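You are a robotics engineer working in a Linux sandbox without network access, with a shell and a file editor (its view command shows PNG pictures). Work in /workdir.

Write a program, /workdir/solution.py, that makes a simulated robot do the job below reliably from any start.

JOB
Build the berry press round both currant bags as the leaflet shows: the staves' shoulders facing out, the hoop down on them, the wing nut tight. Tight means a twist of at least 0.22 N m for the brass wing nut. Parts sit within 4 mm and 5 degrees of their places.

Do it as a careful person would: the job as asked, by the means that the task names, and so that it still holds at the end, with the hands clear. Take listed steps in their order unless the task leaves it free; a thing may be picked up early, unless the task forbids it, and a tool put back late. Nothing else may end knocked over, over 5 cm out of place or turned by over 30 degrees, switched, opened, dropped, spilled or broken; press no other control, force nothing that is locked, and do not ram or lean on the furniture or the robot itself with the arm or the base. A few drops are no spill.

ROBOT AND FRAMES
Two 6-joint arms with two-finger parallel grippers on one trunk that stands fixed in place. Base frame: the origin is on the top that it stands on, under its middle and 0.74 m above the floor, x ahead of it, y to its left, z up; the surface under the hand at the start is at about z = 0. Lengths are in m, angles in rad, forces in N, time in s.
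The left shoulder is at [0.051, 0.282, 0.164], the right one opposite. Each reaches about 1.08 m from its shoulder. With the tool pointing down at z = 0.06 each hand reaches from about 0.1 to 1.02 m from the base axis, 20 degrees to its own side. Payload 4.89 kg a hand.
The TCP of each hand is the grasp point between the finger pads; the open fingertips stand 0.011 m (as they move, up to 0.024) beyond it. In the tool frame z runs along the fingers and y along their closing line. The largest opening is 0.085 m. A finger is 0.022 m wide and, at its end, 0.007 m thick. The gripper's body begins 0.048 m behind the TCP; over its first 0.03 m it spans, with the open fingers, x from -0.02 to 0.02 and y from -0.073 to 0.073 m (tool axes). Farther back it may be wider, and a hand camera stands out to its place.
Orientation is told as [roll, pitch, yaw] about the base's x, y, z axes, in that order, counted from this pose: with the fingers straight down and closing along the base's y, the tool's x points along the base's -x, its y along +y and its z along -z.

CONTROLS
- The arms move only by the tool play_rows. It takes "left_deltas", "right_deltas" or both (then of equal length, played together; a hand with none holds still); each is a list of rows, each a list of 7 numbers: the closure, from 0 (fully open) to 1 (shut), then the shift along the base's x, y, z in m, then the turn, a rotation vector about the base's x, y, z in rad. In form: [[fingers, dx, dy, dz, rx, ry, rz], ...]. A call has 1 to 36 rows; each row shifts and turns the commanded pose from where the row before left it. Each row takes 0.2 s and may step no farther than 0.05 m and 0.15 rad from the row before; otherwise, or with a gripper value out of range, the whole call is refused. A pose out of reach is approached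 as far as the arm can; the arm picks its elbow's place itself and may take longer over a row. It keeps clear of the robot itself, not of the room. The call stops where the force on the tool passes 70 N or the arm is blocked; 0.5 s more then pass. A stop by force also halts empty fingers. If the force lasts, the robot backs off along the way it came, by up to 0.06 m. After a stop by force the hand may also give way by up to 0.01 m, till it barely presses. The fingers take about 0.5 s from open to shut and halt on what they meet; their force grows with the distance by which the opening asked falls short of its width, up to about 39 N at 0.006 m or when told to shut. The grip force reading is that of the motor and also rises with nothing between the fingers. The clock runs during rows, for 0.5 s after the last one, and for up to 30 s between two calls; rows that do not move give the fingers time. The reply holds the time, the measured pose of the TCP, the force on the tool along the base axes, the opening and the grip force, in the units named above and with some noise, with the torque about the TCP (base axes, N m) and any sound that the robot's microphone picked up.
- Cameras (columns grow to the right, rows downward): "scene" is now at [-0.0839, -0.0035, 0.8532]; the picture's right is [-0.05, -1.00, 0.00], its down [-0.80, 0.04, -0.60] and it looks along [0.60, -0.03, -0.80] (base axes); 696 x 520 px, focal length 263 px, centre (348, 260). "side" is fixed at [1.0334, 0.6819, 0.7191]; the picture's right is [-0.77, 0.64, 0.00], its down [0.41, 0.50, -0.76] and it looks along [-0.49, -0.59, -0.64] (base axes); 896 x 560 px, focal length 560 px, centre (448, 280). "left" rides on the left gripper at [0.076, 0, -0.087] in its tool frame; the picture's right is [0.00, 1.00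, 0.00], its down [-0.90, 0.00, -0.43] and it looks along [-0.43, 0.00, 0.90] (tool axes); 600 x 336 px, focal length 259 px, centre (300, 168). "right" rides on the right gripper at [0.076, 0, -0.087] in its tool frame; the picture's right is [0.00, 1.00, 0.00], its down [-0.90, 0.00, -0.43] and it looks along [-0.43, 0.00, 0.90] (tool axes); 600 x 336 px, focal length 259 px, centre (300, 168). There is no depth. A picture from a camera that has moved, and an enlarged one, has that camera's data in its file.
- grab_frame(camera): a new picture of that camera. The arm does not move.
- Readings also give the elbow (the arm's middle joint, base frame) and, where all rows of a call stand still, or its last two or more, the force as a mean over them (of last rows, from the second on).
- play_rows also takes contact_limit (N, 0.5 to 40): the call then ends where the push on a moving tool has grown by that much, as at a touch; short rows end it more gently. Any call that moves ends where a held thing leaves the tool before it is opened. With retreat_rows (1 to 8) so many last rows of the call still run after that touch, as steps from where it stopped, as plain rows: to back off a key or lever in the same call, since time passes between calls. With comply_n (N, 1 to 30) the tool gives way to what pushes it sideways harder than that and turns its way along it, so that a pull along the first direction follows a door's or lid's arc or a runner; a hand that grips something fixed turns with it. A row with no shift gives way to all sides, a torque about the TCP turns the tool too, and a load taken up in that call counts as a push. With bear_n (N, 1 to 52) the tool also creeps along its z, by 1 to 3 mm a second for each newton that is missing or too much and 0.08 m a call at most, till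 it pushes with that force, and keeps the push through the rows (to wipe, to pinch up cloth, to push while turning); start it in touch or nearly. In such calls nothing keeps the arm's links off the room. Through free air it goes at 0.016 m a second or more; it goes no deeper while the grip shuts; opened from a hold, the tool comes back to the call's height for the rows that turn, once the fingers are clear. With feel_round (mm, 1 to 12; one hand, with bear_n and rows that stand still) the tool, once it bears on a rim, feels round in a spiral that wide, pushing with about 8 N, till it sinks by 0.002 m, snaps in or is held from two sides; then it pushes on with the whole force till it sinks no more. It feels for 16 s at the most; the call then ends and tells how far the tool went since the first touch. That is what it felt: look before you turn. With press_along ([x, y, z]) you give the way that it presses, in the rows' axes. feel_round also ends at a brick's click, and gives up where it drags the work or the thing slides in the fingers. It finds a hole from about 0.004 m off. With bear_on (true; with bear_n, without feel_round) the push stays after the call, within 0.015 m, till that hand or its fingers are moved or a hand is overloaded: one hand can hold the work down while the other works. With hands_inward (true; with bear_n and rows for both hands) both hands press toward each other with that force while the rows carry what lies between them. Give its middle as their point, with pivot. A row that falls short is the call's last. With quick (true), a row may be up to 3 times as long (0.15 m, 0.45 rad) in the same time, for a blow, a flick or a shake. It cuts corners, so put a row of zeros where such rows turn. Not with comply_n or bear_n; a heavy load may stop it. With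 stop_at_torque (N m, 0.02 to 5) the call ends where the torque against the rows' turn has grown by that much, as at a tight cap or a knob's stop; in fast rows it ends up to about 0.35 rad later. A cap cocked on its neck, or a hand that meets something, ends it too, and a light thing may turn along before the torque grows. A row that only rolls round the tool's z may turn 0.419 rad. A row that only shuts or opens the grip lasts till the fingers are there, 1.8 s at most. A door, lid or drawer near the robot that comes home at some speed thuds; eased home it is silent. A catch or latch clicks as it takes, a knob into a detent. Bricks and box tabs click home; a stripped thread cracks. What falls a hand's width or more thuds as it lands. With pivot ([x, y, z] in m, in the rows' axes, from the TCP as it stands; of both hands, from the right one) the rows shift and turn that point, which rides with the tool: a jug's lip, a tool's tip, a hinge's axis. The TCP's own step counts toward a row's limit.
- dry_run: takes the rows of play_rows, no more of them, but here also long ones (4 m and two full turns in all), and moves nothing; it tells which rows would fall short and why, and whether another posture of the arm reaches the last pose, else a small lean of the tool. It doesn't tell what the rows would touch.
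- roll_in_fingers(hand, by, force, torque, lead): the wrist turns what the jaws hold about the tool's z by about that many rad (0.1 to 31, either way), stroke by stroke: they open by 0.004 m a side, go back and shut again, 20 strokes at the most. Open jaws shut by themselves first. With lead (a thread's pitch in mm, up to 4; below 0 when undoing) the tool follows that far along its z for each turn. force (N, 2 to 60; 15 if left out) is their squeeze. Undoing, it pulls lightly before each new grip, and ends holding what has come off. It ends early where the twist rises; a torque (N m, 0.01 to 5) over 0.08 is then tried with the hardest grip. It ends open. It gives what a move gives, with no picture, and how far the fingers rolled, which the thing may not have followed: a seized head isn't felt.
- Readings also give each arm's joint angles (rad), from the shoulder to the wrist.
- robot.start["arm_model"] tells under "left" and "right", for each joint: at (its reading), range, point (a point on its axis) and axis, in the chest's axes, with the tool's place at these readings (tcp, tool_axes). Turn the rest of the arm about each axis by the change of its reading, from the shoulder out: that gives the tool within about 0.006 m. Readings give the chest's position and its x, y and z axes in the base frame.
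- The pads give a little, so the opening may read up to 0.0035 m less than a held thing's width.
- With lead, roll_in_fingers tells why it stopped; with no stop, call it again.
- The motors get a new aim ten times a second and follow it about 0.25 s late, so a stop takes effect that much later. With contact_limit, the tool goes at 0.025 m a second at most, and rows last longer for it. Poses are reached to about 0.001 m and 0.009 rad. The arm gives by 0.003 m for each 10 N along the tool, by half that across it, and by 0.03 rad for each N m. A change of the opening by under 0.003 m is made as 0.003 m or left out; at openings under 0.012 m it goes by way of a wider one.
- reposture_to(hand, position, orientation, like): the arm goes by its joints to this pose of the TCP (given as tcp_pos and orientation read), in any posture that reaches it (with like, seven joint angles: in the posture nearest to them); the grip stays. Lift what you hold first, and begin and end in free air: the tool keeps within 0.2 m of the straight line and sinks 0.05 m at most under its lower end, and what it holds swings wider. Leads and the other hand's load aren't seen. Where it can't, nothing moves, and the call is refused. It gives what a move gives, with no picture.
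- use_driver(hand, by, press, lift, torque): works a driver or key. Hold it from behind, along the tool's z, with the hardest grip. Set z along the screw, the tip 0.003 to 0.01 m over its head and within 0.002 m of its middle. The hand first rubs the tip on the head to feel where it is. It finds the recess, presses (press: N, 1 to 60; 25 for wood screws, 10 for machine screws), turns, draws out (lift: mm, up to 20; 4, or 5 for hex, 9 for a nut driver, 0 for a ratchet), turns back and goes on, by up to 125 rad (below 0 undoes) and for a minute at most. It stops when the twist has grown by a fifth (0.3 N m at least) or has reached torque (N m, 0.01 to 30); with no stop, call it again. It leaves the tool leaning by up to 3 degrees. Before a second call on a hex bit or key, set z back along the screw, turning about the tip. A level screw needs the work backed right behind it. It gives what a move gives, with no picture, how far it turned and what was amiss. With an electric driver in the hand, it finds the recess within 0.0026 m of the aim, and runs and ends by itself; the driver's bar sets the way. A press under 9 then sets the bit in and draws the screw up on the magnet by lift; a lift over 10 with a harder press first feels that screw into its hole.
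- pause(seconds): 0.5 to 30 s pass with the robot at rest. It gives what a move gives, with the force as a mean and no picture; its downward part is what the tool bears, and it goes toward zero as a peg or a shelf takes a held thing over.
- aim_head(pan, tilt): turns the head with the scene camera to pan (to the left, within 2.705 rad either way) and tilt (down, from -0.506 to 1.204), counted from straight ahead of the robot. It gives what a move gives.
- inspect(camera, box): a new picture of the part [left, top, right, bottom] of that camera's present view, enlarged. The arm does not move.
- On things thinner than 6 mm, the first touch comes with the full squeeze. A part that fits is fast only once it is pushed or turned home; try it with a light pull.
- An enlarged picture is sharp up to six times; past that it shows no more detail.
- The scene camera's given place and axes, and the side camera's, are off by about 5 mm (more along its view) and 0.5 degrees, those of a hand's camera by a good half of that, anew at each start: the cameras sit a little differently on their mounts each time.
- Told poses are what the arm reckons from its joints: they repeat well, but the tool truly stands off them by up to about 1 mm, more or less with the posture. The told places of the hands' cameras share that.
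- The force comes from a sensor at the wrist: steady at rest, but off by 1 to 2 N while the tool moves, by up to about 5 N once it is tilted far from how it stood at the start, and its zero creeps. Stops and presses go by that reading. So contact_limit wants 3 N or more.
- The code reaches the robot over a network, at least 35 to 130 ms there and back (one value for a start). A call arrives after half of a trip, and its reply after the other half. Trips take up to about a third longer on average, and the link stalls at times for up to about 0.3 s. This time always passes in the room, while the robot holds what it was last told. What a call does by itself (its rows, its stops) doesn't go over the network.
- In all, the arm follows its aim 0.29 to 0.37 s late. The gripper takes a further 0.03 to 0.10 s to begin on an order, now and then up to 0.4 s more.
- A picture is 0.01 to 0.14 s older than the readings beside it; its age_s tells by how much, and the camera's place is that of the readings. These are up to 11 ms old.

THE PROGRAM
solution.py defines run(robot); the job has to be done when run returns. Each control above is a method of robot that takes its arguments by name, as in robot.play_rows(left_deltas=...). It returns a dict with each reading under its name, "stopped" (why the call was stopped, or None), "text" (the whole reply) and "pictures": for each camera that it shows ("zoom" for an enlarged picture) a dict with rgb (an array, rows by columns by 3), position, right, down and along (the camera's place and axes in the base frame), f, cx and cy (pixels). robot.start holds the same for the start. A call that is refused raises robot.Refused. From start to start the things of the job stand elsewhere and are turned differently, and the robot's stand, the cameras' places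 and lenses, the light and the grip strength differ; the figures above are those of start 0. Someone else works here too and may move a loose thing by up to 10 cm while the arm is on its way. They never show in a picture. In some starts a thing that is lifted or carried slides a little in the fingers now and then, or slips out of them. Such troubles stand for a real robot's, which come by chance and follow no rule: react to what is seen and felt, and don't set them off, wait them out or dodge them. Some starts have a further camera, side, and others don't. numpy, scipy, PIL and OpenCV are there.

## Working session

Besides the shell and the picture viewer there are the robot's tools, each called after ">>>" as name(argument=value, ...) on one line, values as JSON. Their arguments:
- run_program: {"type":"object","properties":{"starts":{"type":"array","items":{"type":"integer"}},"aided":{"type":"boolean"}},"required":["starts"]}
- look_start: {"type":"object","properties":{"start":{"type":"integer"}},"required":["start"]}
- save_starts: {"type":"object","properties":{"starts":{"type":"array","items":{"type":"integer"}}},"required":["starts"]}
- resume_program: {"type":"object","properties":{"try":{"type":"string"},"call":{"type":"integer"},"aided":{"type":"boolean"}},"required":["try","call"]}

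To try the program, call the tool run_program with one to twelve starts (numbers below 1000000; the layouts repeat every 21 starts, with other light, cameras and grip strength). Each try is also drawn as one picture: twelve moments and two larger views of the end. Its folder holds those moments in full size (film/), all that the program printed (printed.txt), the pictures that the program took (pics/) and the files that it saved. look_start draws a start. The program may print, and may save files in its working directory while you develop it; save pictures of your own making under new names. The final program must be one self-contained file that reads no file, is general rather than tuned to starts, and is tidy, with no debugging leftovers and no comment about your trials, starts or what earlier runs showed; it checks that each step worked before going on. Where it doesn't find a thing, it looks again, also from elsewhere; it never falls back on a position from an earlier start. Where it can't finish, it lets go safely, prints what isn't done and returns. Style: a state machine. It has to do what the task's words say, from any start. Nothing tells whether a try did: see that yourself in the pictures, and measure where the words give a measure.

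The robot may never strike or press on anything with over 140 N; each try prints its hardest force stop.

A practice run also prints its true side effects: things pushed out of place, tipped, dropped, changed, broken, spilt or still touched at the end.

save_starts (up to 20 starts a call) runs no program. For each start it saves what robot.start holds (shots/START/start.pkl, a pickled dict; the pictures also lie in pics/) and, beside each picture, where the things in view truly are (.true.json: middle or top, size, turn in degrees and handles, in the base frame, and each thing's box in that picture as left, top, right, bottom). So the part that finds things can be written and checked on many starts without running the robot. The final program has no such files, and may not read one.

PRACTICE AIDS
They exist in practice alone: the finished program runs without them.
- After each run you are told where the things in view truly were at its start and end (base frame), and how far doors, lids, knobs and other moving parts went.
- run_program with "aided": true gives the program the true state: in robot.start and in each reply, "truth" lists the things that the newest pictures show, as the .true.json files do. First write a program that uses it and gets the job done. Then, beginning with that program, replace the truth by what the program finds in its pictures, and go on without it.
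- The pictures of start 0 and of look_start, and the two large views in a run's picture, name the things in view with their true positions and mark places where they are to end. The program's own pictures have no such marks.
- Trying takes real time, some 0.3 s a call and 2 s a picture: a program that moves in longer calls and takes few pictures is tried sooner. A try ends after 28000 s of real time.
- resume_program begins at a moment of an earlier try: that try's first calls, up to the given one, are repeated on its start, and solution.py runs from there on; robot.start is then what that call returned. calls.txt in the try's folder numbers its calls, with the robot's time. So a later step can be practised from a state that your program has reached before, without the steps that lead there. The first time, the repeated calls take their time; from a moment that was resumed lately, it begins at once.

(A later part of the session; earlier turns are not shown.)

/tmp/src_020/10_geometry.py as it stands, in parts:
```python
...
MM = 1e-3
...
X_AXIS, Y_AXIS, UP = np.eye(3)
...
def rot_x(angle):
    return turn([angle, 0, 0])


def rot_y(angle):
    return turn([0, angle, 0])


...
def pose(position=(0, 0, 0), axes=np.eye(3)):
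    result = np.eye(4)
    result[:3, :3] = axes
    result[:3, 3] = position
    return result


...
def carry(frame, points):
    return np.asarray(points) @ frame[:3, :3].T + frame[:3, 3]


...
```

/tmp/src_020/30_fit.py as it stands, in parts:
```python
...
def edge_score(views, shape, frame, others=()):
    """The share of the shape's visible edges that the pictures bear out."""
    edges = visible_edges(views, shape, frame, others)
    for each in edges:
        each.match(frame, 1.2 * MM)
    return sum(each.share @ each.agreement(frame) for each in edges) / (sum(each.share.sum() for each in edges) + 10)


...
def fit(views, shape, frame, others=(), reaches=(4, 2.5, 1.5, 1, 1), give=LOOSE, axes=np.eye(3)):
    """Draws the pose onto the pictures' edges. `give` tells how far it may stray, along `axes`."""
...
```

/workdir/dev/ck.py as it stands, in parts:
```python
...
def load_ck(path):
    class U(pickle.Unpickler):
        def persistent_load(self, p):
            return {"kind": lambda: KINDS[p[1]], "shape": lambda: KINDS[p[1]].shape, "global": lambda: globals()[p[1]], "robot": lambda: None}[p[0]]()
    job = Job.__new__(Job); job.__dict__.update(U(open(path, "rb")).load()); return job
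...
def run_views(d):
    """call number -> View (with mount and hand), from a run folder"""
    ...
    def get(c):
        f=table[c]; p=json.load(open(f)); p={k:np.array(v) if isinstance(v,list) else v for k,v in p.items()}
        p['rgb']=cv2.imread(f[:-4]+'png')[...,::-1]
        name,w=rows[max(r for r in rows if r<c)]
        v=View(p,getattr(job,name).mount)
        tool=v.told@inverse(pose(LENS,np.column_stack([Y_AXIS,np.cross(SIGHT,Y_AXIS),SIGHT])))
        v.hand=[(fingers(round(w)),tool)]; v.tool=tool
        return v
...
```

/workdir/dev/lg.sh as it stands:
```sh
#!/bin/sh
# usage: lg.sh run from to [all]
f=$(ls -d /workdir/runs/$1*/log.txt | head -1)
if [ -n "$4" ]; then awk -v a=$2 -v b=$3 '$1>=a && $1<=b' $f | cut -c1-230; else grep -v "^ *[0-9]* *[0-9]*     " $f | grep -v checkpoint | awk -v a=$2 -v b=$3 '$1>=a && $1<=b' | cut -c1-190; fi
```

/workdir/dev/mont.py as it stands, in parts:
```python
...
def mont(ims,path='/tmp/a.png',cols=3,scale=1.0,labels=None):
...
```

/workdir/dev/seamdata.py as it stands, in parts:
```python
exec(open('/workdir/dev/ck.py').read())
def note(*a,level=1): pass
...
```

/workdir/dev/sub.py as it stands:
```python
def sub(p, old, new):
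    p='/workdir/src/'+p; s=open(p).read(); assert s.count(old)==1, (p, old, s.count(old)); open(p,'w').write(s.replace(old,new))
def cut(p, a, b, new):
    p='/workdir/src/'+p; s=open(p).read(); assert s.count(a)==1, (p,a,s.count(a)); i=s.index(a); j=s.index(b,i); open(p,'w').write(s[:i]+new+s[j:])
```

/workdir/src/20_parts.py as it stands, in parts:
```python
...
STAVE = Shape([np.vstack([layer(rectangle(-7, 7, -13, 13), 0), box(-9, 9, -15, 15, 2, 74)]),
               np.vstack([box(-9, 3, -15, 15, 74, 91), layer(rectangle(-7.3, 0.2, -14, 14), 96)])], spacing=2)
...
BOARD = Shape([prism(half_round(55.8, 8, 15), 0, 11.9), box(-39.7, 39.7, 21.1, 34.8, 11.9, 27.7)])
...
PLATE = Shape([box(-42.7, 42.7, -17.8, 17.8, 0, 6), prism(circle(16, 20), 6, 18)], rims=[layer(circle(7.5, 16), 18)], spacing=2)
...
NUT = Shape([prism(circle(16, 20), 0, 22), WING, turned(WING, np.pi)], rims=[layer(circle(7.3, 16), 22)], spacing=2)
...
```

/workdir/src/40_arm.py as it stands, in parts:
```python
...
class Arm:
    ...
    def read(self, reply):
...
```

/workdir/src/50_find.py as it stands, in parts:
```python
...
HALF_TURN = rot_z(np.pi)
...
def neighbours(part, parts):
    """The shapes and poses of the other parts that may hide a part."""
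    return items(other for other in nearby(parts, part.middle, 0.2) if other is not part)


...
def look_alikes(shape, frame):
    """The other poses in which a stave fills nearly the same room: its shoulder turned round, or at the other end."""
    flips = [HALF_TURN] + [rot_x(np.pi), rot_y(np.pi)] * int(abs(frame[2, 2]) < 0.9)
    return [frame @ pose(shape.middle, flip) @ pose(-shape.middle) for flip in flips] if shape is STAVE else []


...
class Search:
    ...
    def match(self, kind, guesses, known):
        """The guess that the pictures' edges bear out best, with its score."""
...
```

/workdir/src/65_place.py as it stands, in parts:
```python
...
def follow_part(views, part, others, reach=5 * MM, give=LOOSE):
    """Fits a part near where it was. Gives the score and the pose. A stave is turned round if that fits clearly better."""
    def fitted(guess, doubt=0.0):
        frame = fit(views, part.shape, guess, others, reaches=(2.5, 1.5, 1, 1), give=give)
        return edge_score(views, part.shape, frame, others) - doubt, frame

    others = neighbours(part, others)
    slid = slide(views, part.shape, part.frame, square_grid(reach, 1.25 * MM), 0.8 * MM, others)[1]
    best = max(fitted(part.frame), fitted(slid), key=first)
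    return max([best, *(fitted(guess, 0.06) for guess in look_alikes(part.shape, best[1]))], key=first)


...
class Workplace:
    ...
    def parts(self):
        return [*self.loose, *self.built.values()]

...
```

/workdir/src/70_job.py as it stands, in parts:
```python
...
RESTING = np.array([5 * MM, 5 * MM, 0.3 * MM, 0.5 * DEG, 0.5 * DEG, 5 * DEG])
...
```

```bash
cd /workdir && dev/lg.sh 026_start40 476 530 | cut -c1-200 | head -50; grep -n "== nut" runs/026_start40/log.txt | head -3;  ls runs/026_start40/o* | tr '\n' ' ' | sed 's#runs/026_start40/##g'
```

```text
 476   482 cannot topple board
 476   483 cannot topple plate
 476   484 == TOPPLE nut left [0.459 0.302 0.024] [0.458 0.295 0.059]
 480   493   seen 0.763 newest 0.763 [0.8 -0.2 -0] 0.561 tilt 0.136 z 8.12
 483   495   seen 0.901 newest 0.898 [-0.343 0.022 0.556] 0.446 tilt 0.0448 z 8.7
 486   498   gripped 0.4 25.6 [-0.3 2.3 3.5]
 489   506   in hand 0.847 0.796 [0.434 -0.436 -0.033] [-0.011 0.231 0.076] 6.8
 492   509   lowered [0.3 0.3 12.8] [-0.1 3.1 3] [-0.08 -0.13 0.27] True
 498   514   seen 0.217 newest 0.135 [4.5 1.3 0.2] 0.539 tilt 117.7 z 8.13
 498   514 !! Setback the nut is not where it was
 500   516 leaflet 0.759 [0.279 0.001] 1.91
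 526   534   base 0.702 [-1.3 0.1 0.4] 0.117
 526   535   audit hoop 0 0.697 0.262
 526   538   again board 0.822
 526   538   again board 0.78
 526   538   again block 0.808
 526   538   again block 0.729
 526   539 stock left missing {}
 526   542 == board 1 left [0.659 0.26 0.02] merit 0.437 16 3 give 0 t 998.9
 529   550   seen 0.878 newest 0.878 [0.232 0.231 -0.032] 1.28 tilt 8.27 z 0.169
185: 646   702 == nut 0 left [0.49 0.348 0.034] merit 1.01 16 10 give 0 t 1212.3
195: 654   710 == nut 0 left [0.49 0.348 0.034] merit 1.01 16 10 give 0 t 1282.2
268: 715   842 == nut 0 left [0.529 0.367 0.025] merit 0.387 16 10 give 0 t 1447.3
o0483_approach.jpg o0489_held.jpg o0498_lost.jpg o0526_stock.jpg o0532_approach.jpg o0538_held.jpg o0539_base.jpg o0548_base.jpg o0549_put.jpg o0556_approach.jpg o0562_held.jpg o0563_base.jpg o0572_base.jpg o0573_put.jpg o0579_approach.jpg o0586_held.jpg o0587_base.jpg o0596_base.jpg o0597_put.jpg o0603_approach.jpg o0609_held.jpg o0610_base.jpg o0619_base.jpg o0620_put.jpg o0627_approach.jpg o0634_held.jpg o0635_base.jpg o0645_base.jpg o0646_put.jpg o0653_approach.jpg o0660_approach.jpg o0667_held.jpg o0668_base.jpg o0677_held.jpg o0678_base.jpg o0687_held.jpg o0688_base.jpg o0697_held.jpg o0698_base.jpg o0706_held.jpg o0715_put.jpg o0718_lost.jpg o0736_stock.jpg o0742_approach.jpg o0749_approach.jpg o0755_held.jpg o0756_base.jpg o0765_held.jpg o0766_base.jpg o0775_held.jpg o0776_base.jpg o0785_held.jpg o0786_base.jpg o0795_held.jpg o0804_put.jpg o0807_lost.jpg o0835_stock.jpg o0841_approach.jpg o0848_held.jpg o0849_base.jpg o0858_held.jpg o0859_base.jpg o0868_held.jpg o0869_base.jpg o0878_held.jpg o0879_base.jpg o0887_held.jpg o0896_put.jpg o0899_lost.jpg o0927_stock.jpg o0933_approach.jpg o0940_approach.jpg o0946_held.jpg o0947_base.jpg o0956_held.jpg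 o0957_base.jpg o0966_held.jpg o0967_base.jpg o0976_held.jpg o0977_base.jpg o0986_held.jpg o0995_put.jpg o0998_lost.jpg o1026_stock.jpg o1032_approach.jpg o1038_held.jpg o1039_base.jpg o1048_held.jpg o1049_base.jpg o1058_held.jpg o1059_base.jpg o1068_held.jpg o1069_base.jpg o1077_held.jpg o1086_put.jpg o1095_lost.jpg o1113_stock.jpg o1119_approach.jpg o1126_approach.jpg o1133_held.jpg o1134_base.jpg o1143_held.jpg o1144_base.jpg o1153_held.jpg o1154_base.jpg o1163_held.jpg o1164_base.jpg o1173_held.jpg o1182_put.jpg 
```

```bash
cd /workdir && cat dev/mont.py; python dev/mont.py /tmp/m.jpg 3 runs/025_start22/o0446_approach.jpg runs/025_start22/o0864_approach.jpg runs/025_start22/o0871_held.jpg runs/026_start40/o0653_approach.jpg runs/026_start40/o0660_approach.jpg runs/026_start40/o0667_held.jpg 2>&1 | tail -2; dev/lg.sh 025_start22 860 960 | cut -c1-160
```

```text
from PIL import Image, ImageDraw
import numpy as np
def mont(ims,path='/tmp/a.png',cols=3,scale=1.0,labels=None):
    ims=[Image.fromarray(np.ascontiguousarray(i)) if isinstance(i,np.ndarray) else i for i in ims]
    w=int(max(i.size[0] for i in ims)*scale); h=int(max(i.size[1] for i in ims)*scale)
    rows=-(-len(ims)//cols)
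    W=Image.new('RGB',(w*min(cols,len(ims)),h*rows))
    for k,i in enumerate(ims):
        i=i.resize((int(i.size[0]*scale),int(i.size[1]*scale)),Image.LANCZOS)
        if labels: ImageDraw.Draw(i).text((3,3),str(labels[k]),fill='yellow')
        W.paste(i,((k%cols)*w,(k//cols)*h))
    W.save(path)
 861  1018   seen 0.534 newest 0.534 [0.01 -0.315 0.038] 2.02 tilt 1.55 z 18.3
 864  1020   seen 0.603 newest 0.678 [-0.139 0.106 -0.456] 1.34 tilt 1.6 z 17.9
 867  1024   gripped -0.5 19.4 [-0.4 -0.1 1.3]
 871  1037   in hand 0.68 0.628 [1.1 -0.3 0.5] [0.561 0.682 -0.214] 30.5
 872  1042   base 0.726 [0.549 -0.303 -0.17] -0.214
 875  1048   lowered [0.1 -0.2 -3.5] [-0.1 0.1 -0.9] [-0.01 -0.02 0.01] False
 881  1072   in hand 0.681 0.623 [0.094 -0.045 -0.145] [-0.191 -0.026 0.041] 30.5
 882  1073   base 0.7 [-0.037 -0.013 -0.286] -0.0168
 885  1079   lowered [0.1 -0.4 -3.4] [0 0.3 -0.7] [-0.06 -0.01 0.02] False
 891  1102   in hand 0.673 0.627 [0.037 -0.232 -0.059] [-0.127 -0.148 -0.027] 30.5
 892  1103   base 0.693 [0.101 0.014 -0.375] -0.0119
 895  1110   lowered [0.3 0.5 -3.7] [-0.3 0.1 -0.3] [-0.01 -0.04 0.02] False
 901  1135   in hand 0.673 0.626 [-0.101 0.316 -0.116] [-0.136 -0.063 -0.067] 30.5
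 902  1136   base 0.703 [-0.117 0.097 -0.232] -0.00529
 905  1142   lowered [-0.1 -0.1 -4.1] [0.7 0.3 -0.7] [-0.03 0.09 0.01] False
 907  1154 !! Setback the nut does not take the thread
 910  1164   in hand 0.657 0.614 [-1.4 -0.1 -0.8] [0.215 -0.501 -0.003] 30.5
 913  1167   lowered [0.1 -0.5 10.9] [1.1 -0.2 -0.5] [0.03 0.15 0.02] True
 919  1172   seen 0.416 newest 0.4 [4.5 -0.7 1] 1.48 tilt 0.213 z 8.85
 919  1172 == nut 0 left [0.529 0.271 0.025] merit 0.387 16 10 give 0 t 1659.3
 922  1174   seen 0.405 newest 0.405 [-0.689 -0.46 0.018] 2.71 tilt 0.385 z 8.82
 925  1176   seen 0.394 newest 0.394 [-0 0.4 0.8] 2.03 tilt 0.271 z 9.65
 925  1177 !! Setback the nut is not where it was
 927  1179 leaflet 0.818 [0.292 -0.015] -7.68
 953  1198   base 0.735 [0.411 -0.336 -0.091] -0.0454
 953  1198   audit plate 0 0.843 0.415
 953  1203 stock left missing {}
 953  1203 == nut 0 left [0.526 0.272 0.034] merit 1.1 16 10 give 0 t 1686.5
 956  1207   seen 0.49 newest 0.49 [-0.393 0.009 0.086] 2.66 tilt 1.22 z 18.1
 959  1209   seen 0.584 newest 0.688 [-0.283 0.167 0.676] 2.38 tilt 1.26 z 18.8
```

```bash
cd /workdir && cat > dev/m.py <<'E'
import sys; sys.path.insert(0,'/workdir/dev')
from mont import *
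import os
mont([Image.open(p).resize((600,336)) for p in sys.argv[2:]],'/tmp/a.png',int(sys.argv[1]),labels=[p[5:] for p in sys.argv[2:]])
E
python dev/m.py 3 runs/025_start22/o0446_approach.jpg runs/025_start22/o0864_approach.jpg runs/025_start22/o0871_held.jpg runs/026_start40/o0653_approach.jpg runs/026_start40/o0660_approach.jpg runs/026_start40/o0667_held.jpg runs/025_start22/o1146_approach.jpg runs/025_start22/o1152_held.jpg runs/025_start22/o1156_meet.jpg
```

```text
(no output)
```

View /tmp/a.png

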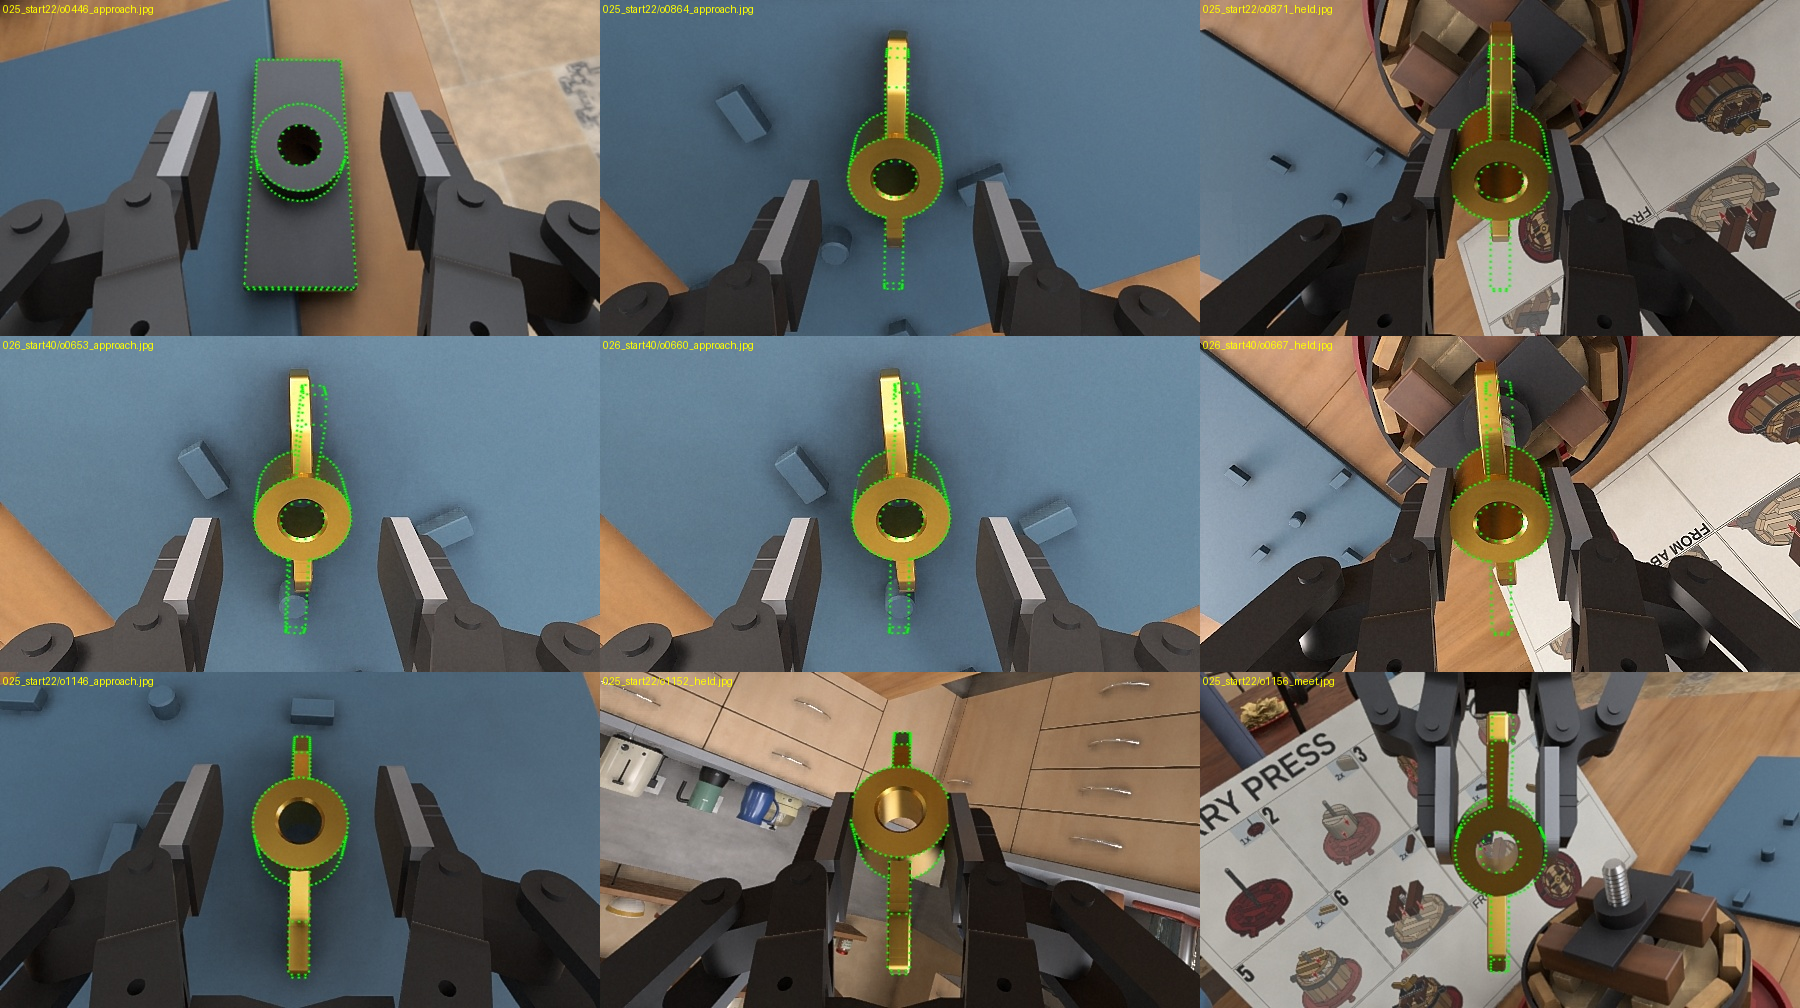

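```bash
cd /workdir && sed -n 60,244p src/50_find.py; dev/lg.sh 025_start22 1140 1190 | cut -c1-160
```

```text
        return [rot_z(yaw * DEG) @ lean @ rest for rest in (self.rests if wide else self.usual)
                for lean in (np.eye(3), *leans) for yaw in range(0, 360, 15 if wide else self.step)]


HALF_TURN = rot_z(np.pi)
UPRIGHT = np.eye(3)
ON_SIDES = [rot_y(np.pi / 2), rot_y(-np.pi / 2), rot_x(np.pi / 2), rot_x(-np.pi / 2)]
KINDS = {kind.name: kind for kind in (
    Kind("bag", BAG, "muslin", 2, [UPRIGHT], ON_SIDES[2:], tilts=(11, 21)),
    Kind("stave", STAVE, "oak", 10, [UPRIGHT, *ON_SIDES]),
    Kind("hoop", HOOP, "iron", 1, [UPRIGHT], twins=[HALF_TURN], step=6),
    Kind("board", BOARD, "beech", 2, [UPRIGHT], [rot_x(np.pi / 2), rot_x(np.pi)], tilts=(11, 21)),
    Kind("block", BLOCK, "walnut", 2, [UPRIGHT], [rot_y(np.pi / 2)], twins=[HALF_TURN], tilts=(11, 21)),
    Kind("plate", PLATE, "iron", 1, [UPRIGHT], [rot_x(np.pi / 2), rot_x(np.pi)], twins=[HALF_TURN], tilts=(11, 21)),
    Kind("nut", NUT, "brass", 1, [UPRIGHT], [rot_x(np.pi / 2), rot_x(np.pi)], twins=[HALF_TURN]))}


class Part(Thing):
    def __init__(self, kind, frame):
        super().__init__(kind.shape, frame)
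        self.kind = kind
        self.placings, self.parked, self.failed_grasps = 0, False, []


def items(things):
    return [(thing.shape, thing.frame) for thing in things]


def nearby(things, point, reach):
    return [thing for thing in things if np.linalg.norm(thing.middle - point) < thing.shape.radius + reach]


def neighbours(part, parts):
    """The shapes and poses of the other parts that may hide a part."""
    return items(other for other in nearby(parts, part.middle, 0.2) if other is not part)


def first(pair):
    return pair[0]


def look_alikes(shape, frame):
    """The other poses in which a stave fills nearly the same room: its shoulder turned round, or at the other end."""
    flips = [HALF_TURN] + [rot_x(np.pi), rot_y(np.pi)] * int(abs(frame[2, 2]) < 0.9)
    return [frame @ pose(shape.middle, flip) @ pose(-shape.middle) for flip in flips] if shape is STAVE else []


def by_seam(views, frame, others):
    """A bag's pose, turned end over end if the views tell so: its two ends differ only by the stitches on the top."""
    flipped, votes = frame @ pose(BAG.middle, rot_y(np.pi)) @ pose(-BAG.middle), 0
    for view, (sign, guess) in itertools.product(views, ((1, frame), (-1, flipped))):
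        points = carry(guess, SEAM)
        pixels = view.project(points)
        if unit(view.eye - points[0]) @ guess[:3, 2] > 0.4 and (view.holds(pixels) & view.unhidden(points, others)).mean() > 0.8:
            tones = sample(view.tones(1), pixels[None])[0].mean(1)
            dashes = (ndimage.grey_closing(tones, 17) - tones).reshape(5, -1).max(1)
            votes += sign if np.median(dashes) > 0.08 else -sign
    return frame if votes >= 0 else flipped


def polish(views, shape, frame, others):
    """Fits the pose and those that look nearly the same. Gives the best score and pose."""
    def fitted(guess):
        result = fit(views, shape, guess, others)
        return edge_score(views, shape, result, others), result

    best = fitted(frame)
    guesses, lengthwise = [best[1], *look_alikes(shape, best[1])], np.outer(np.arange(-24, 25, 1.5) * MM, best[1][:3, 2])
    return max([best, *(fitted(slide(views, shape, guess, lengthwise, MM, others)[1]) for guess in guesses)], key=first)


def locate(views, shape, frame, reach, turns, step=4 * MM):
    """Finds a large thing that stands level within `reach` of a pose, at one of the turns (degrees)."""
    for shifts, angles, slack in ((square_grid(reach, step), turns, 0.8 * step),
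                                  (square_grid(2 * step, step / 3), np.arange(-3, 3.1, 0.75), step / 4)):
        frame = max((slide(views, shape, frame @ pose(axes=rot_z(angle * DEG)), shifts, slack) for angle in angles), key=first)[1]
    frame = fit(views, shape, frame, reaches=(2, 1.5, 1), give=FLAT)
    return edge_score(views, shape, frame), frame


class Search:
    """Looks for parts in a box of space that several views show."""

    def __init__(self, views, low, high):
        self.views, self.low = views, np.array(low)
        self.size = np.ceil((np.array(high) - low) / VOXEL).astype(int)
        self.colours = [colours(view) for view in views]
        points = (self.low + VOXEL * np.indices(self.size).reshape(3, -1).T).astype(np.float32)
        self.pixels = []
        for view in views:
            pixels = np.round(view.project(points)).astype(np.int32)
            self.pixels.append(np.where(view.holds(pixels), pixels[:, 1] * view.size[0] + pixels[:, 0], -1))

    def evidence(self, colour, known):
        """For each voxel, the share of the views that show the colour there and can't explain it."""
        alike = {"oak", "beech"} if colour in ("oak", "beech") else {colour}
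        same = [thing for thing in known if thing.shape is LEAFLET or isinstance(thing, Part) and thing.kind.colour in alike]
        total, count = 0.0, 0.5
        for view, maps, pixels in zip(self.views, self.colours, self.pixels):
            weight = np.where(outline(view, items(thing for thing in known if isinstance(thing, Part))), maps[colour], 1)
            weight[outline(view, view.hand + items(same))] = 0
            total = total + np.append(weight * maps[colour], np.float32(0))[pixels]
            count = count + np.append(weight, np.float32(0))[pixels]
        return ((total / count) ** 2).reshape(self.size)

    def guesses(self, kind, evidence, spot, floors, wide):
        """The poses near a spot that fill the evidence best, with their lowest points at one of the floors."""
        pad = int(2 * kind.shape.radius / VOXEL) + 8
        local = np.pad(evidence, pad)[spot[0]:spot[0] + 2 * pad + 1, spot[1]:spot[1] + 2 * pad + 1]
        strides = np.array([local.shape[1] * local.shape[2], local.shape[2], 1])
        local, reach = local.ravel(), 0.8 * kind.shape.radius
        shifts = np.round(square_grid(reach, VOXEL) / VOXEL).astype(int)
        shifts = shifts[np.linalg.norm(shifts, axis=1) * VOXEL <= reach]
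        shifts = np.vstack([shifts + [0, 0, floor] for floor in np.unique(np.round(floors / VOXEL).astype(int))])
        cells = (shifts + pad) @ strides
        ranked = []
        for axes in kind.attitudes(wide):
            lowest = (kind.shape.corners @ axes[2]).min()
            frame = pose(-axes @ kind.shape.middle * [1, 1, 0] - UP * lowest, axes)
            inside, around = (carry(frame, points) for points in (kind.inside, kind.around))
            inside, around = (np.round((points - self.low * UP) / VOXEL).astype(int) @ strides
                              for points in (inside, around[around[:, 2] > 0]))
            rough = np.argsort(-local[cells[:, None] + inside[:12]].sum(1))[:150]
            worth = local[cells[rough, None] + inside].mean(1) - local[cells[rough, None] + around].mean(1)
            where = (self.low + VOXEL * np.array([*spot, 0])) * [1, 1, 0] + VOXEL * shifts[rough[worth.argmax()]]
            ranked.append((worth.max(), shifted(frame, where)))
        return sorted(ranked, key=first, reverse=True)

    def match(self, kind, guesses, known):
        """The guess that the pictures' edges bear out best, with its score."""
        others = items(nearby([thing for thing in known if isinstance(thing, Part)], guesses[0][1][:3, 3], 0.15))
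        shifts = np.vstack([square_grid(6 * MM, 2 * MM) + [0, 0, z * MM] for z in (-8, -4, 0, 4)])
        slid = sorted((slide(self.views, kind.shape, frame, shifts, 1.2 * MM, others) for _, frame in guesses[:40]),
                      key=first, reverse=True)
        fits = [fit(self.views, kind.shape, frame, others, reaches=(3, 2, 1.5)) for _, frame in slid[:6]]
        best = max(fits, key=lambda frame: edge_score(self.views, kind.shape, frame, others))
        return polish(self.views, kind.shape, best, others)

    def find(self, kind, count, known, wide=False):
        """Up to `count` parts of a kind that aren't known yet."""
        rows, columns = np.indices(self.size[:2])
        found, tried = [], (self.low[0] + VOXEL * rows > 0.69) | (np.abs(self.low[1] + VOXEL * columns) > 0.68)
        for _ in range(count + 6):
            evidence = self.evidence(kind.colour, known + found)
            blobs = (ndimage.gaussian_filter(evidence, 1.2) - ndimage.uniform_filter(evidence, (25, 25, 3))).max(2)
            if kind.colour == "muslin" and not wide:
                blobs[ndimage.binary_dilation(ndimage.minimum_filter(evidence.max(2), 22) > 0.3, iterations=24)] = 0
            spot = np.unravel_index(np.where(tried, 0, blobs).argmax(), blobs.shape)
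            floors = np.array([0, 8, 16]) * MM
            if wide:
                under = Ground(known).heights(self.low + VOXEL * np.array([*spot, 0]) + square_grid(0.02, 0.01))
                floors = np.append(floors, np.minimum(under, self.low[2] + VOXEL * self.size[2] - 0.04))
            guesses = self.guesses(kind, evidence, spot, floors, wide)
            score, frame = self.match(kind, guesses, known + found) if guesses[0][0] > 0.08 else (0, None)
            note('      search', kind.name, wide, blobs[spot], guesses[0][0], score, level=2)  # dev
            own_colour = guesses[0][0] > 0.43 and kind.colour != "muslin"
            if score + 0.06 * own_colour > FOUND and not overlaps(Part(kind, frame), known + found):
                found.append(Part(kind, frame))
                if len(found) == count:
                    break
            else:
                tried |= np.hypot(rows - spot[0], columns - spot[1]) * VOXEL < 0.6 * kind.shape.radius
        return found

    def cloth(self, known):
        """The largest white heap that is no bag, or None."""
        tall = [thing for thing in known if carry(thing.frame, thing.shape.corners)[:, 2].max() > 0.045]
        solid = self.evidence("muslin", tall)[..., :int((0.1 - self.low[2]) / VOXEL)] > 0.6
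        labels, count = ndimage.label(ndimage.binary_opening(solid, np.ones((4, 4, 2))))
        sizes = np.bincount(labels.ravel())[1:]
        if not count or sizes.max() < 3000:
            return None
        points = self.low + VOXEL * np.argwhere(labels == sizes.argmax() + 1)
        points = np.vstack([points, points * [1, 1, 0] - 0.03 * UP]) / MM
        return Thing(Shape([points[ConvexHull(points).vertices]], spacing=200, skin=15), np.eye(4), soft=8)


def overlaps(part, things):
    """Whether a part would sink into the table or into another thing."""
    points = carry(part.frame, part.kind.inside)
    sunk = points[:, 2] < 0
    for thing in nearby(things, part.middle, part.shape.radius):
        if isinstance(thing, Part):
            sunk |= thing.shape.distance(carry(inverse(thing.frame), points)) < 0
    return sunk.mean() > 0.15
1140  1552 no route left [0.633 0.25 0.386]
1140  1553 no route left [0.531 -0.012 0.4]
1140  1553   base 0.738 [0.35 -0.075 -0.227] 0.0139
1140  1553   audit plate 0 0.672 1.16
1140  1559 stock left missing {}
1140  1560 == nut None left [0.526 0.272 0.025] merit 1.05 16 16 give 0 t 2074.7
1143  1566   seen 0.833 newest 0.833 [0.246 0.296 -0] 0.298 tilt 179.1 z 8.37
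1146  1568   seen 0.865 newest 0.833 [-0.193 -0.053 -0.028] 0.43 tilt 179.4 z 8.52
1149  1571   gripped -0.5 19.8 [-1.2 2.5 -0.1]
1152  1580   in hand 0.889 0.828 [-0.2 0.4 0.9] [-0.053 0.137 -0.331] 30.5
1152  1580   handover gap 15.1 [0.282 -0.732 -0.621] [-0.632 0.709 -0.313]
1158  1593   taken None 0.567 0.9 [-2.2 -1.1 1.5] 30.5
1164  1609   in hand 0.875 0.825 [-0.307 -0.354 -0.306] [-0.202 -0.294 -0.164] 6.7
1167  1614   lowered [0.082 -0.29 0.664] [-1.1 0.7 0.1] [-0.09 0 -0.02] True
1173  1619   seen 0.856 newest 0.831 [0.053 0.377 0.459] 0.2 tilt 0.0544 z 8.35
1173  1619 == nut 0 right [0.54 -0.358 0.024] merit 0.774 16 10 give 0 t 2151.9
1176  1621   seen 0.815 newest 0.815 [0.286 -0.051 0.09] 0.174 tilt 0.202 z 8.4
1179  1624   seen 0.843 newest 0.828 [-0.189 -0.049 0.027] 0.0808 tilt 0.236 z 8.42
1182  1627   gripped -0.5 20.1 [-0.1 0.5 0.4]
1186  1638   in hand 0.876 0.824 [0.17 -0.024 -0.366] [-0.248 -0.046 -0.044] 30.5
1187  1639   base 0.727 [-1.5 0.4 -0.2] 0.227
1190  1647   lowered [0.4 -0.1 1] [1.1 0.4 -2.6] [-0.05 -0.02 -0.03] True
```

```bash
cd /workdir && cat dev/ck.py; sed -n 1,237p src/30_fit.py
```

```text
import sys
src=open('/workdir/solution.py').read()
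exec(compile(src,'solution.py','exec'))
def load_ck(path):
    class U(pickle.Unpickler):
        def persistent_load(self, p):
            return {"kind": lambda: KINDS[p[1]], "shape": lambda: KINDS[p[1]].shape, "global": lambda: globals()[p[1]], "robot": lambda: None}[p[0]]()
    job = Job.__new__(Job); job.__dict__.update(U(open(path, "rb")).load()); return job
def note(*a,level=1): print(" ".join(_fmt(v) for v in a))
import glob, re
def run_views(d):
    """call number -> View (with mount and hand), from a run folder"""
    rows={}; last=0
    for l in open(d+'/log.txt'):
        m=re.match(r'\s*(\d+)\s+\d+     (left|right) \d+ .* w ([\d.]+)',l)
        if m: rows[int(m[1])]=(m[2],float(m[3]))
        last=int(l.split()[0])
    pics=sorted((f for f in glob.glob(d+'/pics/*.json') if not os.path.basename(f).startswith('000')),key=lambda f:int(os.path.basename(f).split('_')[0]))
    first=min(rows); calls=[c for c in range(first,last+1) if c not in rows]
    job=load_ck(sorted(glob.glob(d+'/ck*.pkl'))[0])
    table=dict(zip(calls,pics))
    def get(c):
        f=table[c]; p=json.load(open(f)); p={k:np.array(v) if isinstance(v,list) else v for k,v in p.items()}
        p['rgb']=cv2.imread(f[:-4]+'png')[...,::-1]
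        name,w=rows[max(r for r in rows if r<c)]
        v=View(p,getattr(job,name).mount)
        tool=v.told@inverse(pose(LENS,np.column_stack([Y_AXIS,np.cross(SIGHT,Y_AXIS),SIGHT])))
        v.hand=[(fingers(round(w)),tool)]; v.tool=tool
        return v
    return get
_l=open('/workdir/dev/lib.py').read(); exec(_l[_l.index('def overlay'):])
sys.path.insert(0,'/workdir/dev')
from mont import mont


# ---------------------------------------------------------------- pictures and edge fits

CONTRAST = np.vstack([np.full(3, 1 / 3), np.sqrt(2) * (np.eye(3) - 1 / 3)]).astype(np.float32)


class View:
    """A picture with its camera's place. `hand` lists the (shape, pose) of the fingers in it."""

    def __init__(self, picture, mount=np.eye(4), hand=()):
        self.rgb = np.ascontiguousarray(picture["rgb"])
        axes = np.column_stack([picture["right"], picture["down"], picture["along"]])
        self.told = pose(picture["position"], Rotation.from_matrix(axes).as_matrix())
        self.camera = self.told @ mount
        self.f = picture["f"]
        self.centre = np.array([picture["cx"], picture["cy"]]) - 0.5
        self.size = np.array(self.rgb.shape[1::-1])
        self.hand = list(hand)
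        self._blurred, self._responses = {}, {}

    @property
    def eye(self):
        return self.camera[:3, 3]

    def local(self, points):
        return (points - self.eye) @ self.camera[:3, :3]

    def project(self, points):
        local = self.local(points)
        return self.centre + self.f * local[..., :2] / np.maximum(local[..., 2:], 1e-3)

    def rays(self, pixels):
        flat = (np.asarray(pixels, float) - self.centre) / self.f
        return np.concatenate([flat, np.ones_like(flat[..., :1])], -1) @ self.camera[:3, :3].T

    def on_level(self, pixels, z):
        rays = self.rays(pixels)
        return self.eye + rays * ((z - self.eye[2]) / np.minimum(rays[..., 2:], -1e-6))

    def holds(self, pixels, border=0):
        return ((pixels >= border) & (pixels <= self.size - 1 - border)).all(-1)

    def tones(self, step):
        """The picture on a scale that gives dark and bright edges like weight."""
        if step not in self._blurred:
            image = np.log(self.rgb.astype(np.float32) + 40)
            self._blurred[step] = cv2.GaussianBlur(image, (0, 0), 0.7 * step)
        return self._blurred[step]

    def responses(self, spread):
        """For eight edge directions: how well an edge near each pixel runs that way (0 to 255)."""
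        if spread not in self._responses:
            step = 1 if spread < 4 else 2
            slopes = [cv2.Sobel(self.tones(step), cv2.CV_32F, *order, scale=step / 8) for order in ((1, 0), (0, 1))]
            across, down = (cv2.transform(slope, CONTRAST) for slope in slopes)
            xx, xy, yy = (np.einsum("ijk,ijk->ij", a, b) for a, b in ((across, across), (across, down), (down, down)))
            along = [np.sqrt(np.abs(xx * c * c + xy * (2 * c * s) + yy * s * s)) for c, s in circle(1, 16)[:8].tolist()]
            disc = cv2.getStructuringElement(cv2.MORPH_ELLIPSE, (2 * spread + 1,) * 2)
            clear = [np.maximum(along[k] - 1.5 * along[k - 4], 0) for k in range(8)]
            self._responses[spread] = np.stack([cv2.dilate((255 * c / (c + 0.02)).astype(np.uint8), disc) for c in clear])
        return self._responses[spread]

    def unhidden(self, points, others=()):
        free = np.ones(len(points), bool)
        rays = unit(points - self.eye)
        for shape, frame in (*self.hand, *others):
            middle = carry(frame, shape.middle) - self.eye
            near = np.flatnonzero(free & (middle @ middle - (rays @ middle) ** 2 < shape.radius ** 2))
            if len(near):
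                back = inverse(frame)
                free[near] = ~shape.hides(carry(back, self.eye), carry(back, points[near] - 1.5 * MM * rays[near]))
        return free


def sample(image, pixels):
    pixels = pixels.astype(np.float32)
    return cv2.remap(image, pixels[..., 0], pixels[..., 1], cv2.INTER_LINEAR, borderMode=cv2.BORDER_REPLICATE)


class Edges:
    """The edge points of a posed shape in one view, each matched to a step in the picture."""

    FULL = 0.035

    def __init__(self, view, shape, frame, others=()):
        index = shape.seen_from(carry(inverse(frame), view.eye))
        points = carry(frame, shape.points[index])
        keep = view.holds(view.project(points), 3)
        keep[keep] = view.unhidden(points[keep], others)
        self.view, self.index, self.own = view, index[keep], shape.points[index[keep]]
        self.tangents = shape.tangents[self.index]

    def _project(self, frame):
        points = carry(frame, self.own)
        pixels = self.view.project(points)
        along = self.view.project(points + MM * self.tangents @ frame[:3, :3].T) - pixels
        self.scale = self.view.local(points)[:, 2] / self.view.f
        self.share = np.clip(np.linalg.norm(along, axis=1) * self.scale / MM, 0, 1)
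        self.normal = unit(along)[:, ::-1] * [1, -1]
        return points, pixels, unit(along)

    def sweep(self, frame, shifts, slack, most=120):
        """The summed edge response for each of many shifts of the pose, and the most it could be."""
        points = self._project(frame)[0]
        every = len(points) // most + 1
        maps = self.view.responses(int(np.clip(round(slack / np.median(self.scale)), 0, 6)))
        way = np.round(heading(self.normal[::every].T) * 8 / np.pi).astype(int) % 8
        pixels = np.clip(self.view.project(points[::every] + shifts[:, None]) + 0.5, 0, self.view.size - 1).astype(int)
        share = self.share[::every] * every
        return maps[way, pixels[..., 1], pixels[..., 0]] @ share / 255, share.sum()

    def match(self, frame, reach):
        """Looks for each point's step within `reach` (m) across its edge."""
        view, (_, pixels, along) = self.view, self._project(frame)
        span = max(reach / np.median(self.scale), 1.5)
        step = 1 if span < 12 else 2 if span < 24 else 3
        offsets = step * np.arange(-int(span / step) - 3, int(span / step) + 4)
        line = pixels[:, None] + offsets[:, None] * self.normal[:, None]
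        profile = sum(sample(view.tones(step), line + k * step * along[:, None]) for k in (-1.5, 0, 1.5)) / 3
        slope = np.linalg.norm((profile[:, 2:] - profile[:, :-2]) @ CONTRAST.T, axis=2) / 2
        before, peak, after = slope[:, :-2], slope[:, 1:-1], slope[:, 2:]
        worth = (peak >= before) * (peak > after) * peak / (peak + self.FULL)
        worth *= np.exp(-0.7 * (offsets[2:-2] / span) ** 2)
        best = np.arange(len(pixels)), worth.argmax(1)
        between = (before[best] - after[best]) / np.minimum(2 * (before[best] - 2 * peak[best] + after[best]), -1e-9)
        self.found = pixels + (offsets[2:-2][best[1]] + step * np.clip(between, -0.5, 0.5))[:, None] * self.normal
        self.strength = np.clip(peak[best] / self.FULL, 0, 1) * (worth[best] > 0)

    def misses(self, frame):
        """How far each point lies from its step (m), and how that changes as the point moves."""
        view, points = self.view, carry(frame, self.own)
        local = view.local(points)
        miss = ((view.project(points) - self.found) * self.normal).sum(1) * self.scale
        inward = -(self.normal * local[:, :2]).sum(1) / local[:, 2]
        return points, miss, np.column_stack([self.normal, inward]) @ view.camera[:3, :3].T

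    def weights(self, miss, reach):
        limit = np.maximum(reach, 1.5 * self.scale)
        return self.share * self.strength ** 2 * np.clip(1 - (miss / limit) ** 2, 0, 1) ** 2

    def agreement(self, frame):
        miss = self.misses(frame)[1]
        return self.strength * np.exp(-0.5 * (miss / np.maximum(0.5 * MM, 0.8 * self.scale)) ** 2)


def nudged(frame, middle, step):
    """The pose after a small shift and a small turn about `middle`."""
    change = turn(step[3:])
    return pose(middle + step[:3] + change @ (frame[:3, 3] - middle), change @ frame[:3, :3])


def visible_edges(views, shape, frame, others):
    edges = [Edges(view, shape, frame, others) for view in views]
    return [each for each in edges if len(each.own) > 5]


def edge_score(views, shape, frame, others=()):
    """The share of the shape's visible edges that the pictures bear out."""
    edges = visible_edges(views, shape, frame, others)
    for each in edges:
        each.match(frame, 1.2 * MM)
    return sum(each.share @ each.agreement(frame) for each in edges) / (sum(each.share.sum() for each in edges) + 10)


def square_grid(reach, step, axes=np.eye(3)):
    ticks = step * np.arange(-round(reach / step), round(reach / step) + 1)
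    return np.array(list(itertools.product(ticks, ticks))) @ axes[:, :2].T


def slide(views, shape, frame, shifts, slack, others=()):
    """Tries the pose at each shift. Gives the best one's score and pose."""
    total, most = np.zeros(len(shifts)), 10.0
    for edges in visible_edges(views, shape, frame, others):
        response, share = edges.sweep(frame, shifts, slack)
        total, most = total + response, most + share
    return total.max() / most, shifted(frame, shifts[total.argmax()])


LOOSE = np.array([20 * MM] * 3 + [20 * DEG] * 3)
FLAT = np.array([20 * MM, 20 * MM, 0.05 * MM, 0.05 * DEG, 0.05 * DEG, 20 * DEG])


def fit(views, shape, frame, others=(), reaches=(4, 2.5, 1.5, 1, 1), give=LOOSE, axes=np.eye(3)):
    """Draws the pose onto the pictures' edges. `give` tells how far it may stray, along `axes`."""
    start, start_middle = frame, carry(frame, shape.middle)
    prior = np.kron(np.eye(2), axes.T) / np.asarray(give)[:, None]
    looked_from, edges = None, []
    for reach in np.array(reaches) * MM:
        if looked_from is None or apart(frame, looked_from)[0] > 2 * MM or apart(frame, looked_from)[1] > 2 * DEG:
            looked_from, edges = frame, visible_edges(views, shape, frame, others)
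        if not edges:
            break
        for each in edges:
            each.match(frame, reach)
        for _ in range(2):
            middle = carry(frame, shape.middle)
            strayed = np.concatenate([middle - start_middle, turn_vector(frame[:3, :3] @ start[:3, :3].T)])
            normal, right = prior.T @ prior, -prior.T @ prior @ strayed
            for each in edges:
                points, miss, rate = each.misses(frame)
                rows = np.hstack([rate, np.cross(points - middle, rate)])
                weight = each.weights(miss, 1.3 * reach) / np.maximum(reach, each.scale) ** 2
                normal += rows.T @ (rows * weight[:, None])
                right -= rows.T @ (miss * weight)
            frame = nudged(frame, middle, np.linalg.solve(normal, right))
    return frame


def calibrate(views, shape, frame, others=()):
    """Fits the pose of a shape that stands level together with the error of the camera's mount."""
    prior = 1 / np.concatenate([FLAT, [3 * MM] * 3, [0.4 * DEG] * 3]) ** 2
    mount = np.eye(4)
    for view in views:
        view.camera = view.told
    for coarse, reach in ((18, 2), (6, 1.5), (0, 1.5), (0, 1), (0, 1)):
        edges = visible_edges(views, shape, frame, others)
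        for each in edges:
            shifts = square_grid(coarse * MM, MM, each.view.camera[:3, :3])
            each.match(slide([each.view], shape, frame, shifts, 0.7 * MM, others)[1] if coarse else frame, reach * MM)
        for _ in range(3):
            normal, right = np.diag(prior), np.zeros(12)
            right[6:] = -prior[6:] * np.concatenate([mount[:3, 3], turn_vector(mount[:3, :3])])
            for each in edges:
                points, miss, rate = each.misses(frame)
                own_rate = rate @ each.view.camera[:3, :3]
                rows = np.hstack([rate, np.cross(points - frame[:3, 3], rate),
                                  -own_rate, -np.cross(each.view.local(points), own_rate)])
                weight = each.weights(miss, 1.5 * (reach + coarse) * MM) / (2 * MM) ** 2
                normal += rows.T @ (rows * weight[:, None])
                right -= rows.T @ (miss * weight)
            step = np.linalg.solve(normal, right)
            frame = nudged(frame, frame[:3, 3], step[:6] * [1, 1, 0, 0, 0, 1])
            mount = mount @ pose(step[6:9], turn(step[9:]))
            for view in views:
                view.camera = view.told @ mount
    return frame, mount
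```

```bash
cd /workdir && cat > /tmp/p.py <<'E'
exec(open('/workdir/dev/sub.py').read())
cut('50_find.py','def look_alikes','def by_seam','''def look_alikes(shape, frame):
    """The other poses in which a part's body fills nearly the same room.

    A stave may have its shoulder turned round or at the other end, and a flat part on the table may lie upside down.
    """
    if shape is STAVE:
        flips = [HALF_TURN] + [rot_x(np.pi), rot_y(np.pi)] * int(abs(frame[2, 2]) < 0.9)
        return [frame @ pose(shape.middle, flip) @ pose(-shape.middle) for flip in flips]
    flipped = [frame @ pose(UP * thickness, rot_y(np.pi)) for flat, thickness in THICKNESSES if flat is shape]
    return [frame for frame in flipped if -2 * MM < carry(frame, shape.corners)[:, 2].min() < 30 * MM]


''')
sub('50_find.py','ON_SIDES = [','THICKNESSES = [(BOARD, 12 * MM), (PLATE, 6 * MM), (NUT, 22 * MM)]\nON_SIDES = [')
sub('65_place.py','Gives the score and the pose. A stave is turned round if that fits clearly better."""','Gives the score and the pose, which is turned round if that fits clearly better."""')
E
cat dev/sub.py; python /tmp/p.py; ./build.sh; ls runs/025_start22/pics | head -8; ls runs/025_start22/pics | wc -l; head -3 runs/025_start22/calls.txt; tail -2 runs/025_start22/calls.txt
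```

```text
def sub(p, old, new):
    p='/workdir/src/'+p; s=open(p).read(); assert s.count(old)==1, (p, old, s.count(old)); open(p,'w').write(s.replace(old,new))
def cut(p, a, b, new):
    p='/workdir/src/'+p; s=open(p).read(); assert s.count(a)==1, (p,a,s.count(a)); i=s.index(a); j=s.index(b,i); open(p,'w').write(s[:i]+new+s[j:])
2299 solution.py
1000_zoom.json
1000_zoom.png
1002_zoom.json
1002_zoom.png
1003_zoom.json
1003_zoom.png
1004_zoom.json
1004_zoom.png
662
1 1.9 s play_rows
2 3.6 s play_rows
3 3.7 s grab_frame
1267 2358.1 s play_rows
1268 2358.2 s grab_frame
```

```bash
cd /workdir && cat > dev/fliptest.py <<'E'
exec(open('/workdir/dev/ck.py').read())
def note(*a,level=1): pass
def view_at(d,c,job):
    """pics are numbered by call here"""
    return run_views(d)(c)
for d in sys.argv[1:]:
    try: get=run_views(d)
    except Exception as e: print(d,e); continue
    out=[]
    for l in open(d+'/log.txt'):
        m=re.match(r'\s*(\d+)\s+\d+ == (board|plate|nut) \S+ (left|right) \[(.*?)\]',l)
        if not m: continue
        c=int(m[1]); job=load_ck(d+f'/ck{c:04d}.pkl'); mid=np.array(m[4].split(),float)
        p=min(job.loose,key=lambda p:np.linalg.norm(p.middle-mid))
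        seen=[int(x.split()[0]) for x in open(d+'/log.txt') if '  seen' in x and int(x.split()[0])>c][:2]
        if seen[1]-seen[0]>4: seen=seen[:1]
        views=[get(k) for k in seen]; r=[]
        for vs in (views[:1],views):
            oth=neighbours(p,job.parts()); keep=look_alikes
            look_alikes=lambda *a:[]
            s,f=follow_part(vs,p,job.parts(),8*MM,RESTING); look_alikes=keep
            th=next(t for sh,t in THICKNESSES if sh is p.shape); g=fit(vs,p.shape,f@pose(UP*th,rot_y(np.pi)),oth,reaches=(2.5,1.5,1,1),give=RESTING)
            r.append(f"{s:.2f}/{edge_score(vs,p.shape,g,oth):.2f}")
        out.append(f"{m[2]}{'*' if look_alikes(p.shape,f) else ''} {' '.join(r)}")
    print(d[5:],' | '.join(out),flush=True)
E
python dev/fliptest.py runs/023_start{22,24,29,34,40} runs/020_start{4,8,11,15,16,17,19}
```

```text
023_start22 board 0.86/0.89 0.89/0.91 | board 0.83/0.81 0.89/0.88 | plate 0.89/0.86 0.90/0.91 | nut* 0.85/0.46 0.88/0.59
023_start24 board 0.82/0.78 0.84/0.81 | board 0.86/0.81 0.88/0.83 | plate 0.78/0.75 0.77/0.78 | nut* 0.82/0.52 0.86/0.61
023_start29 board 0.82/0.81 0.84/0.86 | board 0.80/0.82 0.63/0.69 | board 0.81/0.79 0.70/0.71 | board 0.85/0.85 0.86/0.87 | board 0.83/0.82 0.82/0.80 | board 0.66/0.55 0.68/0.63 | board 0.70/0.59 0.68/0.66 | board 0.85/0.86 0.70/0.66 | board 0.80/0.79 0.79/0.77 | board 0.86/0.85 0.67/0.64 | board 0.79/0.79 0.74/0.69 | board 0.86/0.85 0.67/0.63 | board 0.79/0.77 0.75/0.79 | board 0.77/0.77 0.78/0.78 | board 0.84/0.83 0.61/0.61 | board 0.80/0.79 0.76/0.74 | plate 0.80/0.74 0.79/0.77 | nut* 0.82/0.50 0.85/0.53 | nut* 0.84/0.52 0.68/0.45
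023_start34 board 0.85/0.87 0.86/0.87 | board 0.74/0.67 0.61/0.61 | board 0.85/0.80 0.78/0.72 | plate 0.84/0.80 0.87/0.87 | plate 0.85/0.87 0.83/0.85 | nut* 0.86/0.49 0.83/0.54
023_start40 board 0.91/0.88 0.93/0.90 | board 0.85/0.81 0.87/0.80 | plate 0.84/0.78 0.84/0.81 | nut 0.86/0.52 0.87/0.62
020_start4 board 0.83/0.86 0.84/0.85 | board 0.82/0.81 0.75/0.73 | plate 0.79/0.77 0.81/0.83 | nut* 0.81/0.47 0.78/0.55
020_start8 board 0.74/0.73 0.82/0.83 | board 0.80/0.82 0.82/0.81 | plate 0.81/0.81 0.79/0.83 | nut* 0.82/0.49 0.85/0.60
020_start11 board 0.83/0.79 0.88/0.87 | board 0.83/0.79 0.86/0.84 | plate 0.76/0.72 0.74/0.79 | nut* 0.85/0.49 0.88/0.60
020_start15 board 0.86/0.81 0.69/0.64 | board 0.85/0.88 0.85/0.87 | plate 0.79/0.69 0.82/0.79 | nut* 0.76/0.43 0.81/0.54
020_start16 board 0.89/0.81 0.85/0.76 | board 0.88/0.85 0.87/0.82 | plate 0.86/0.84 0.83/0.86 | nut* 0.85/0.49 0.87/0.60
020_start17 board 0.82/0.81 0.79/0.75 | board 0.86/0.83 0.80/0.75 | plate 0.91/0.83 0.86/0.80 | nut 0.81/0.48 0.80/0.56
020_start19 board 0.85/0.79 0.81/0.73 | board 0.81/0.82 0.84/0.81 | plate 0.86/0.80 0.88/0.86 | nut* 0.80/0.48 0.80/0.56
```

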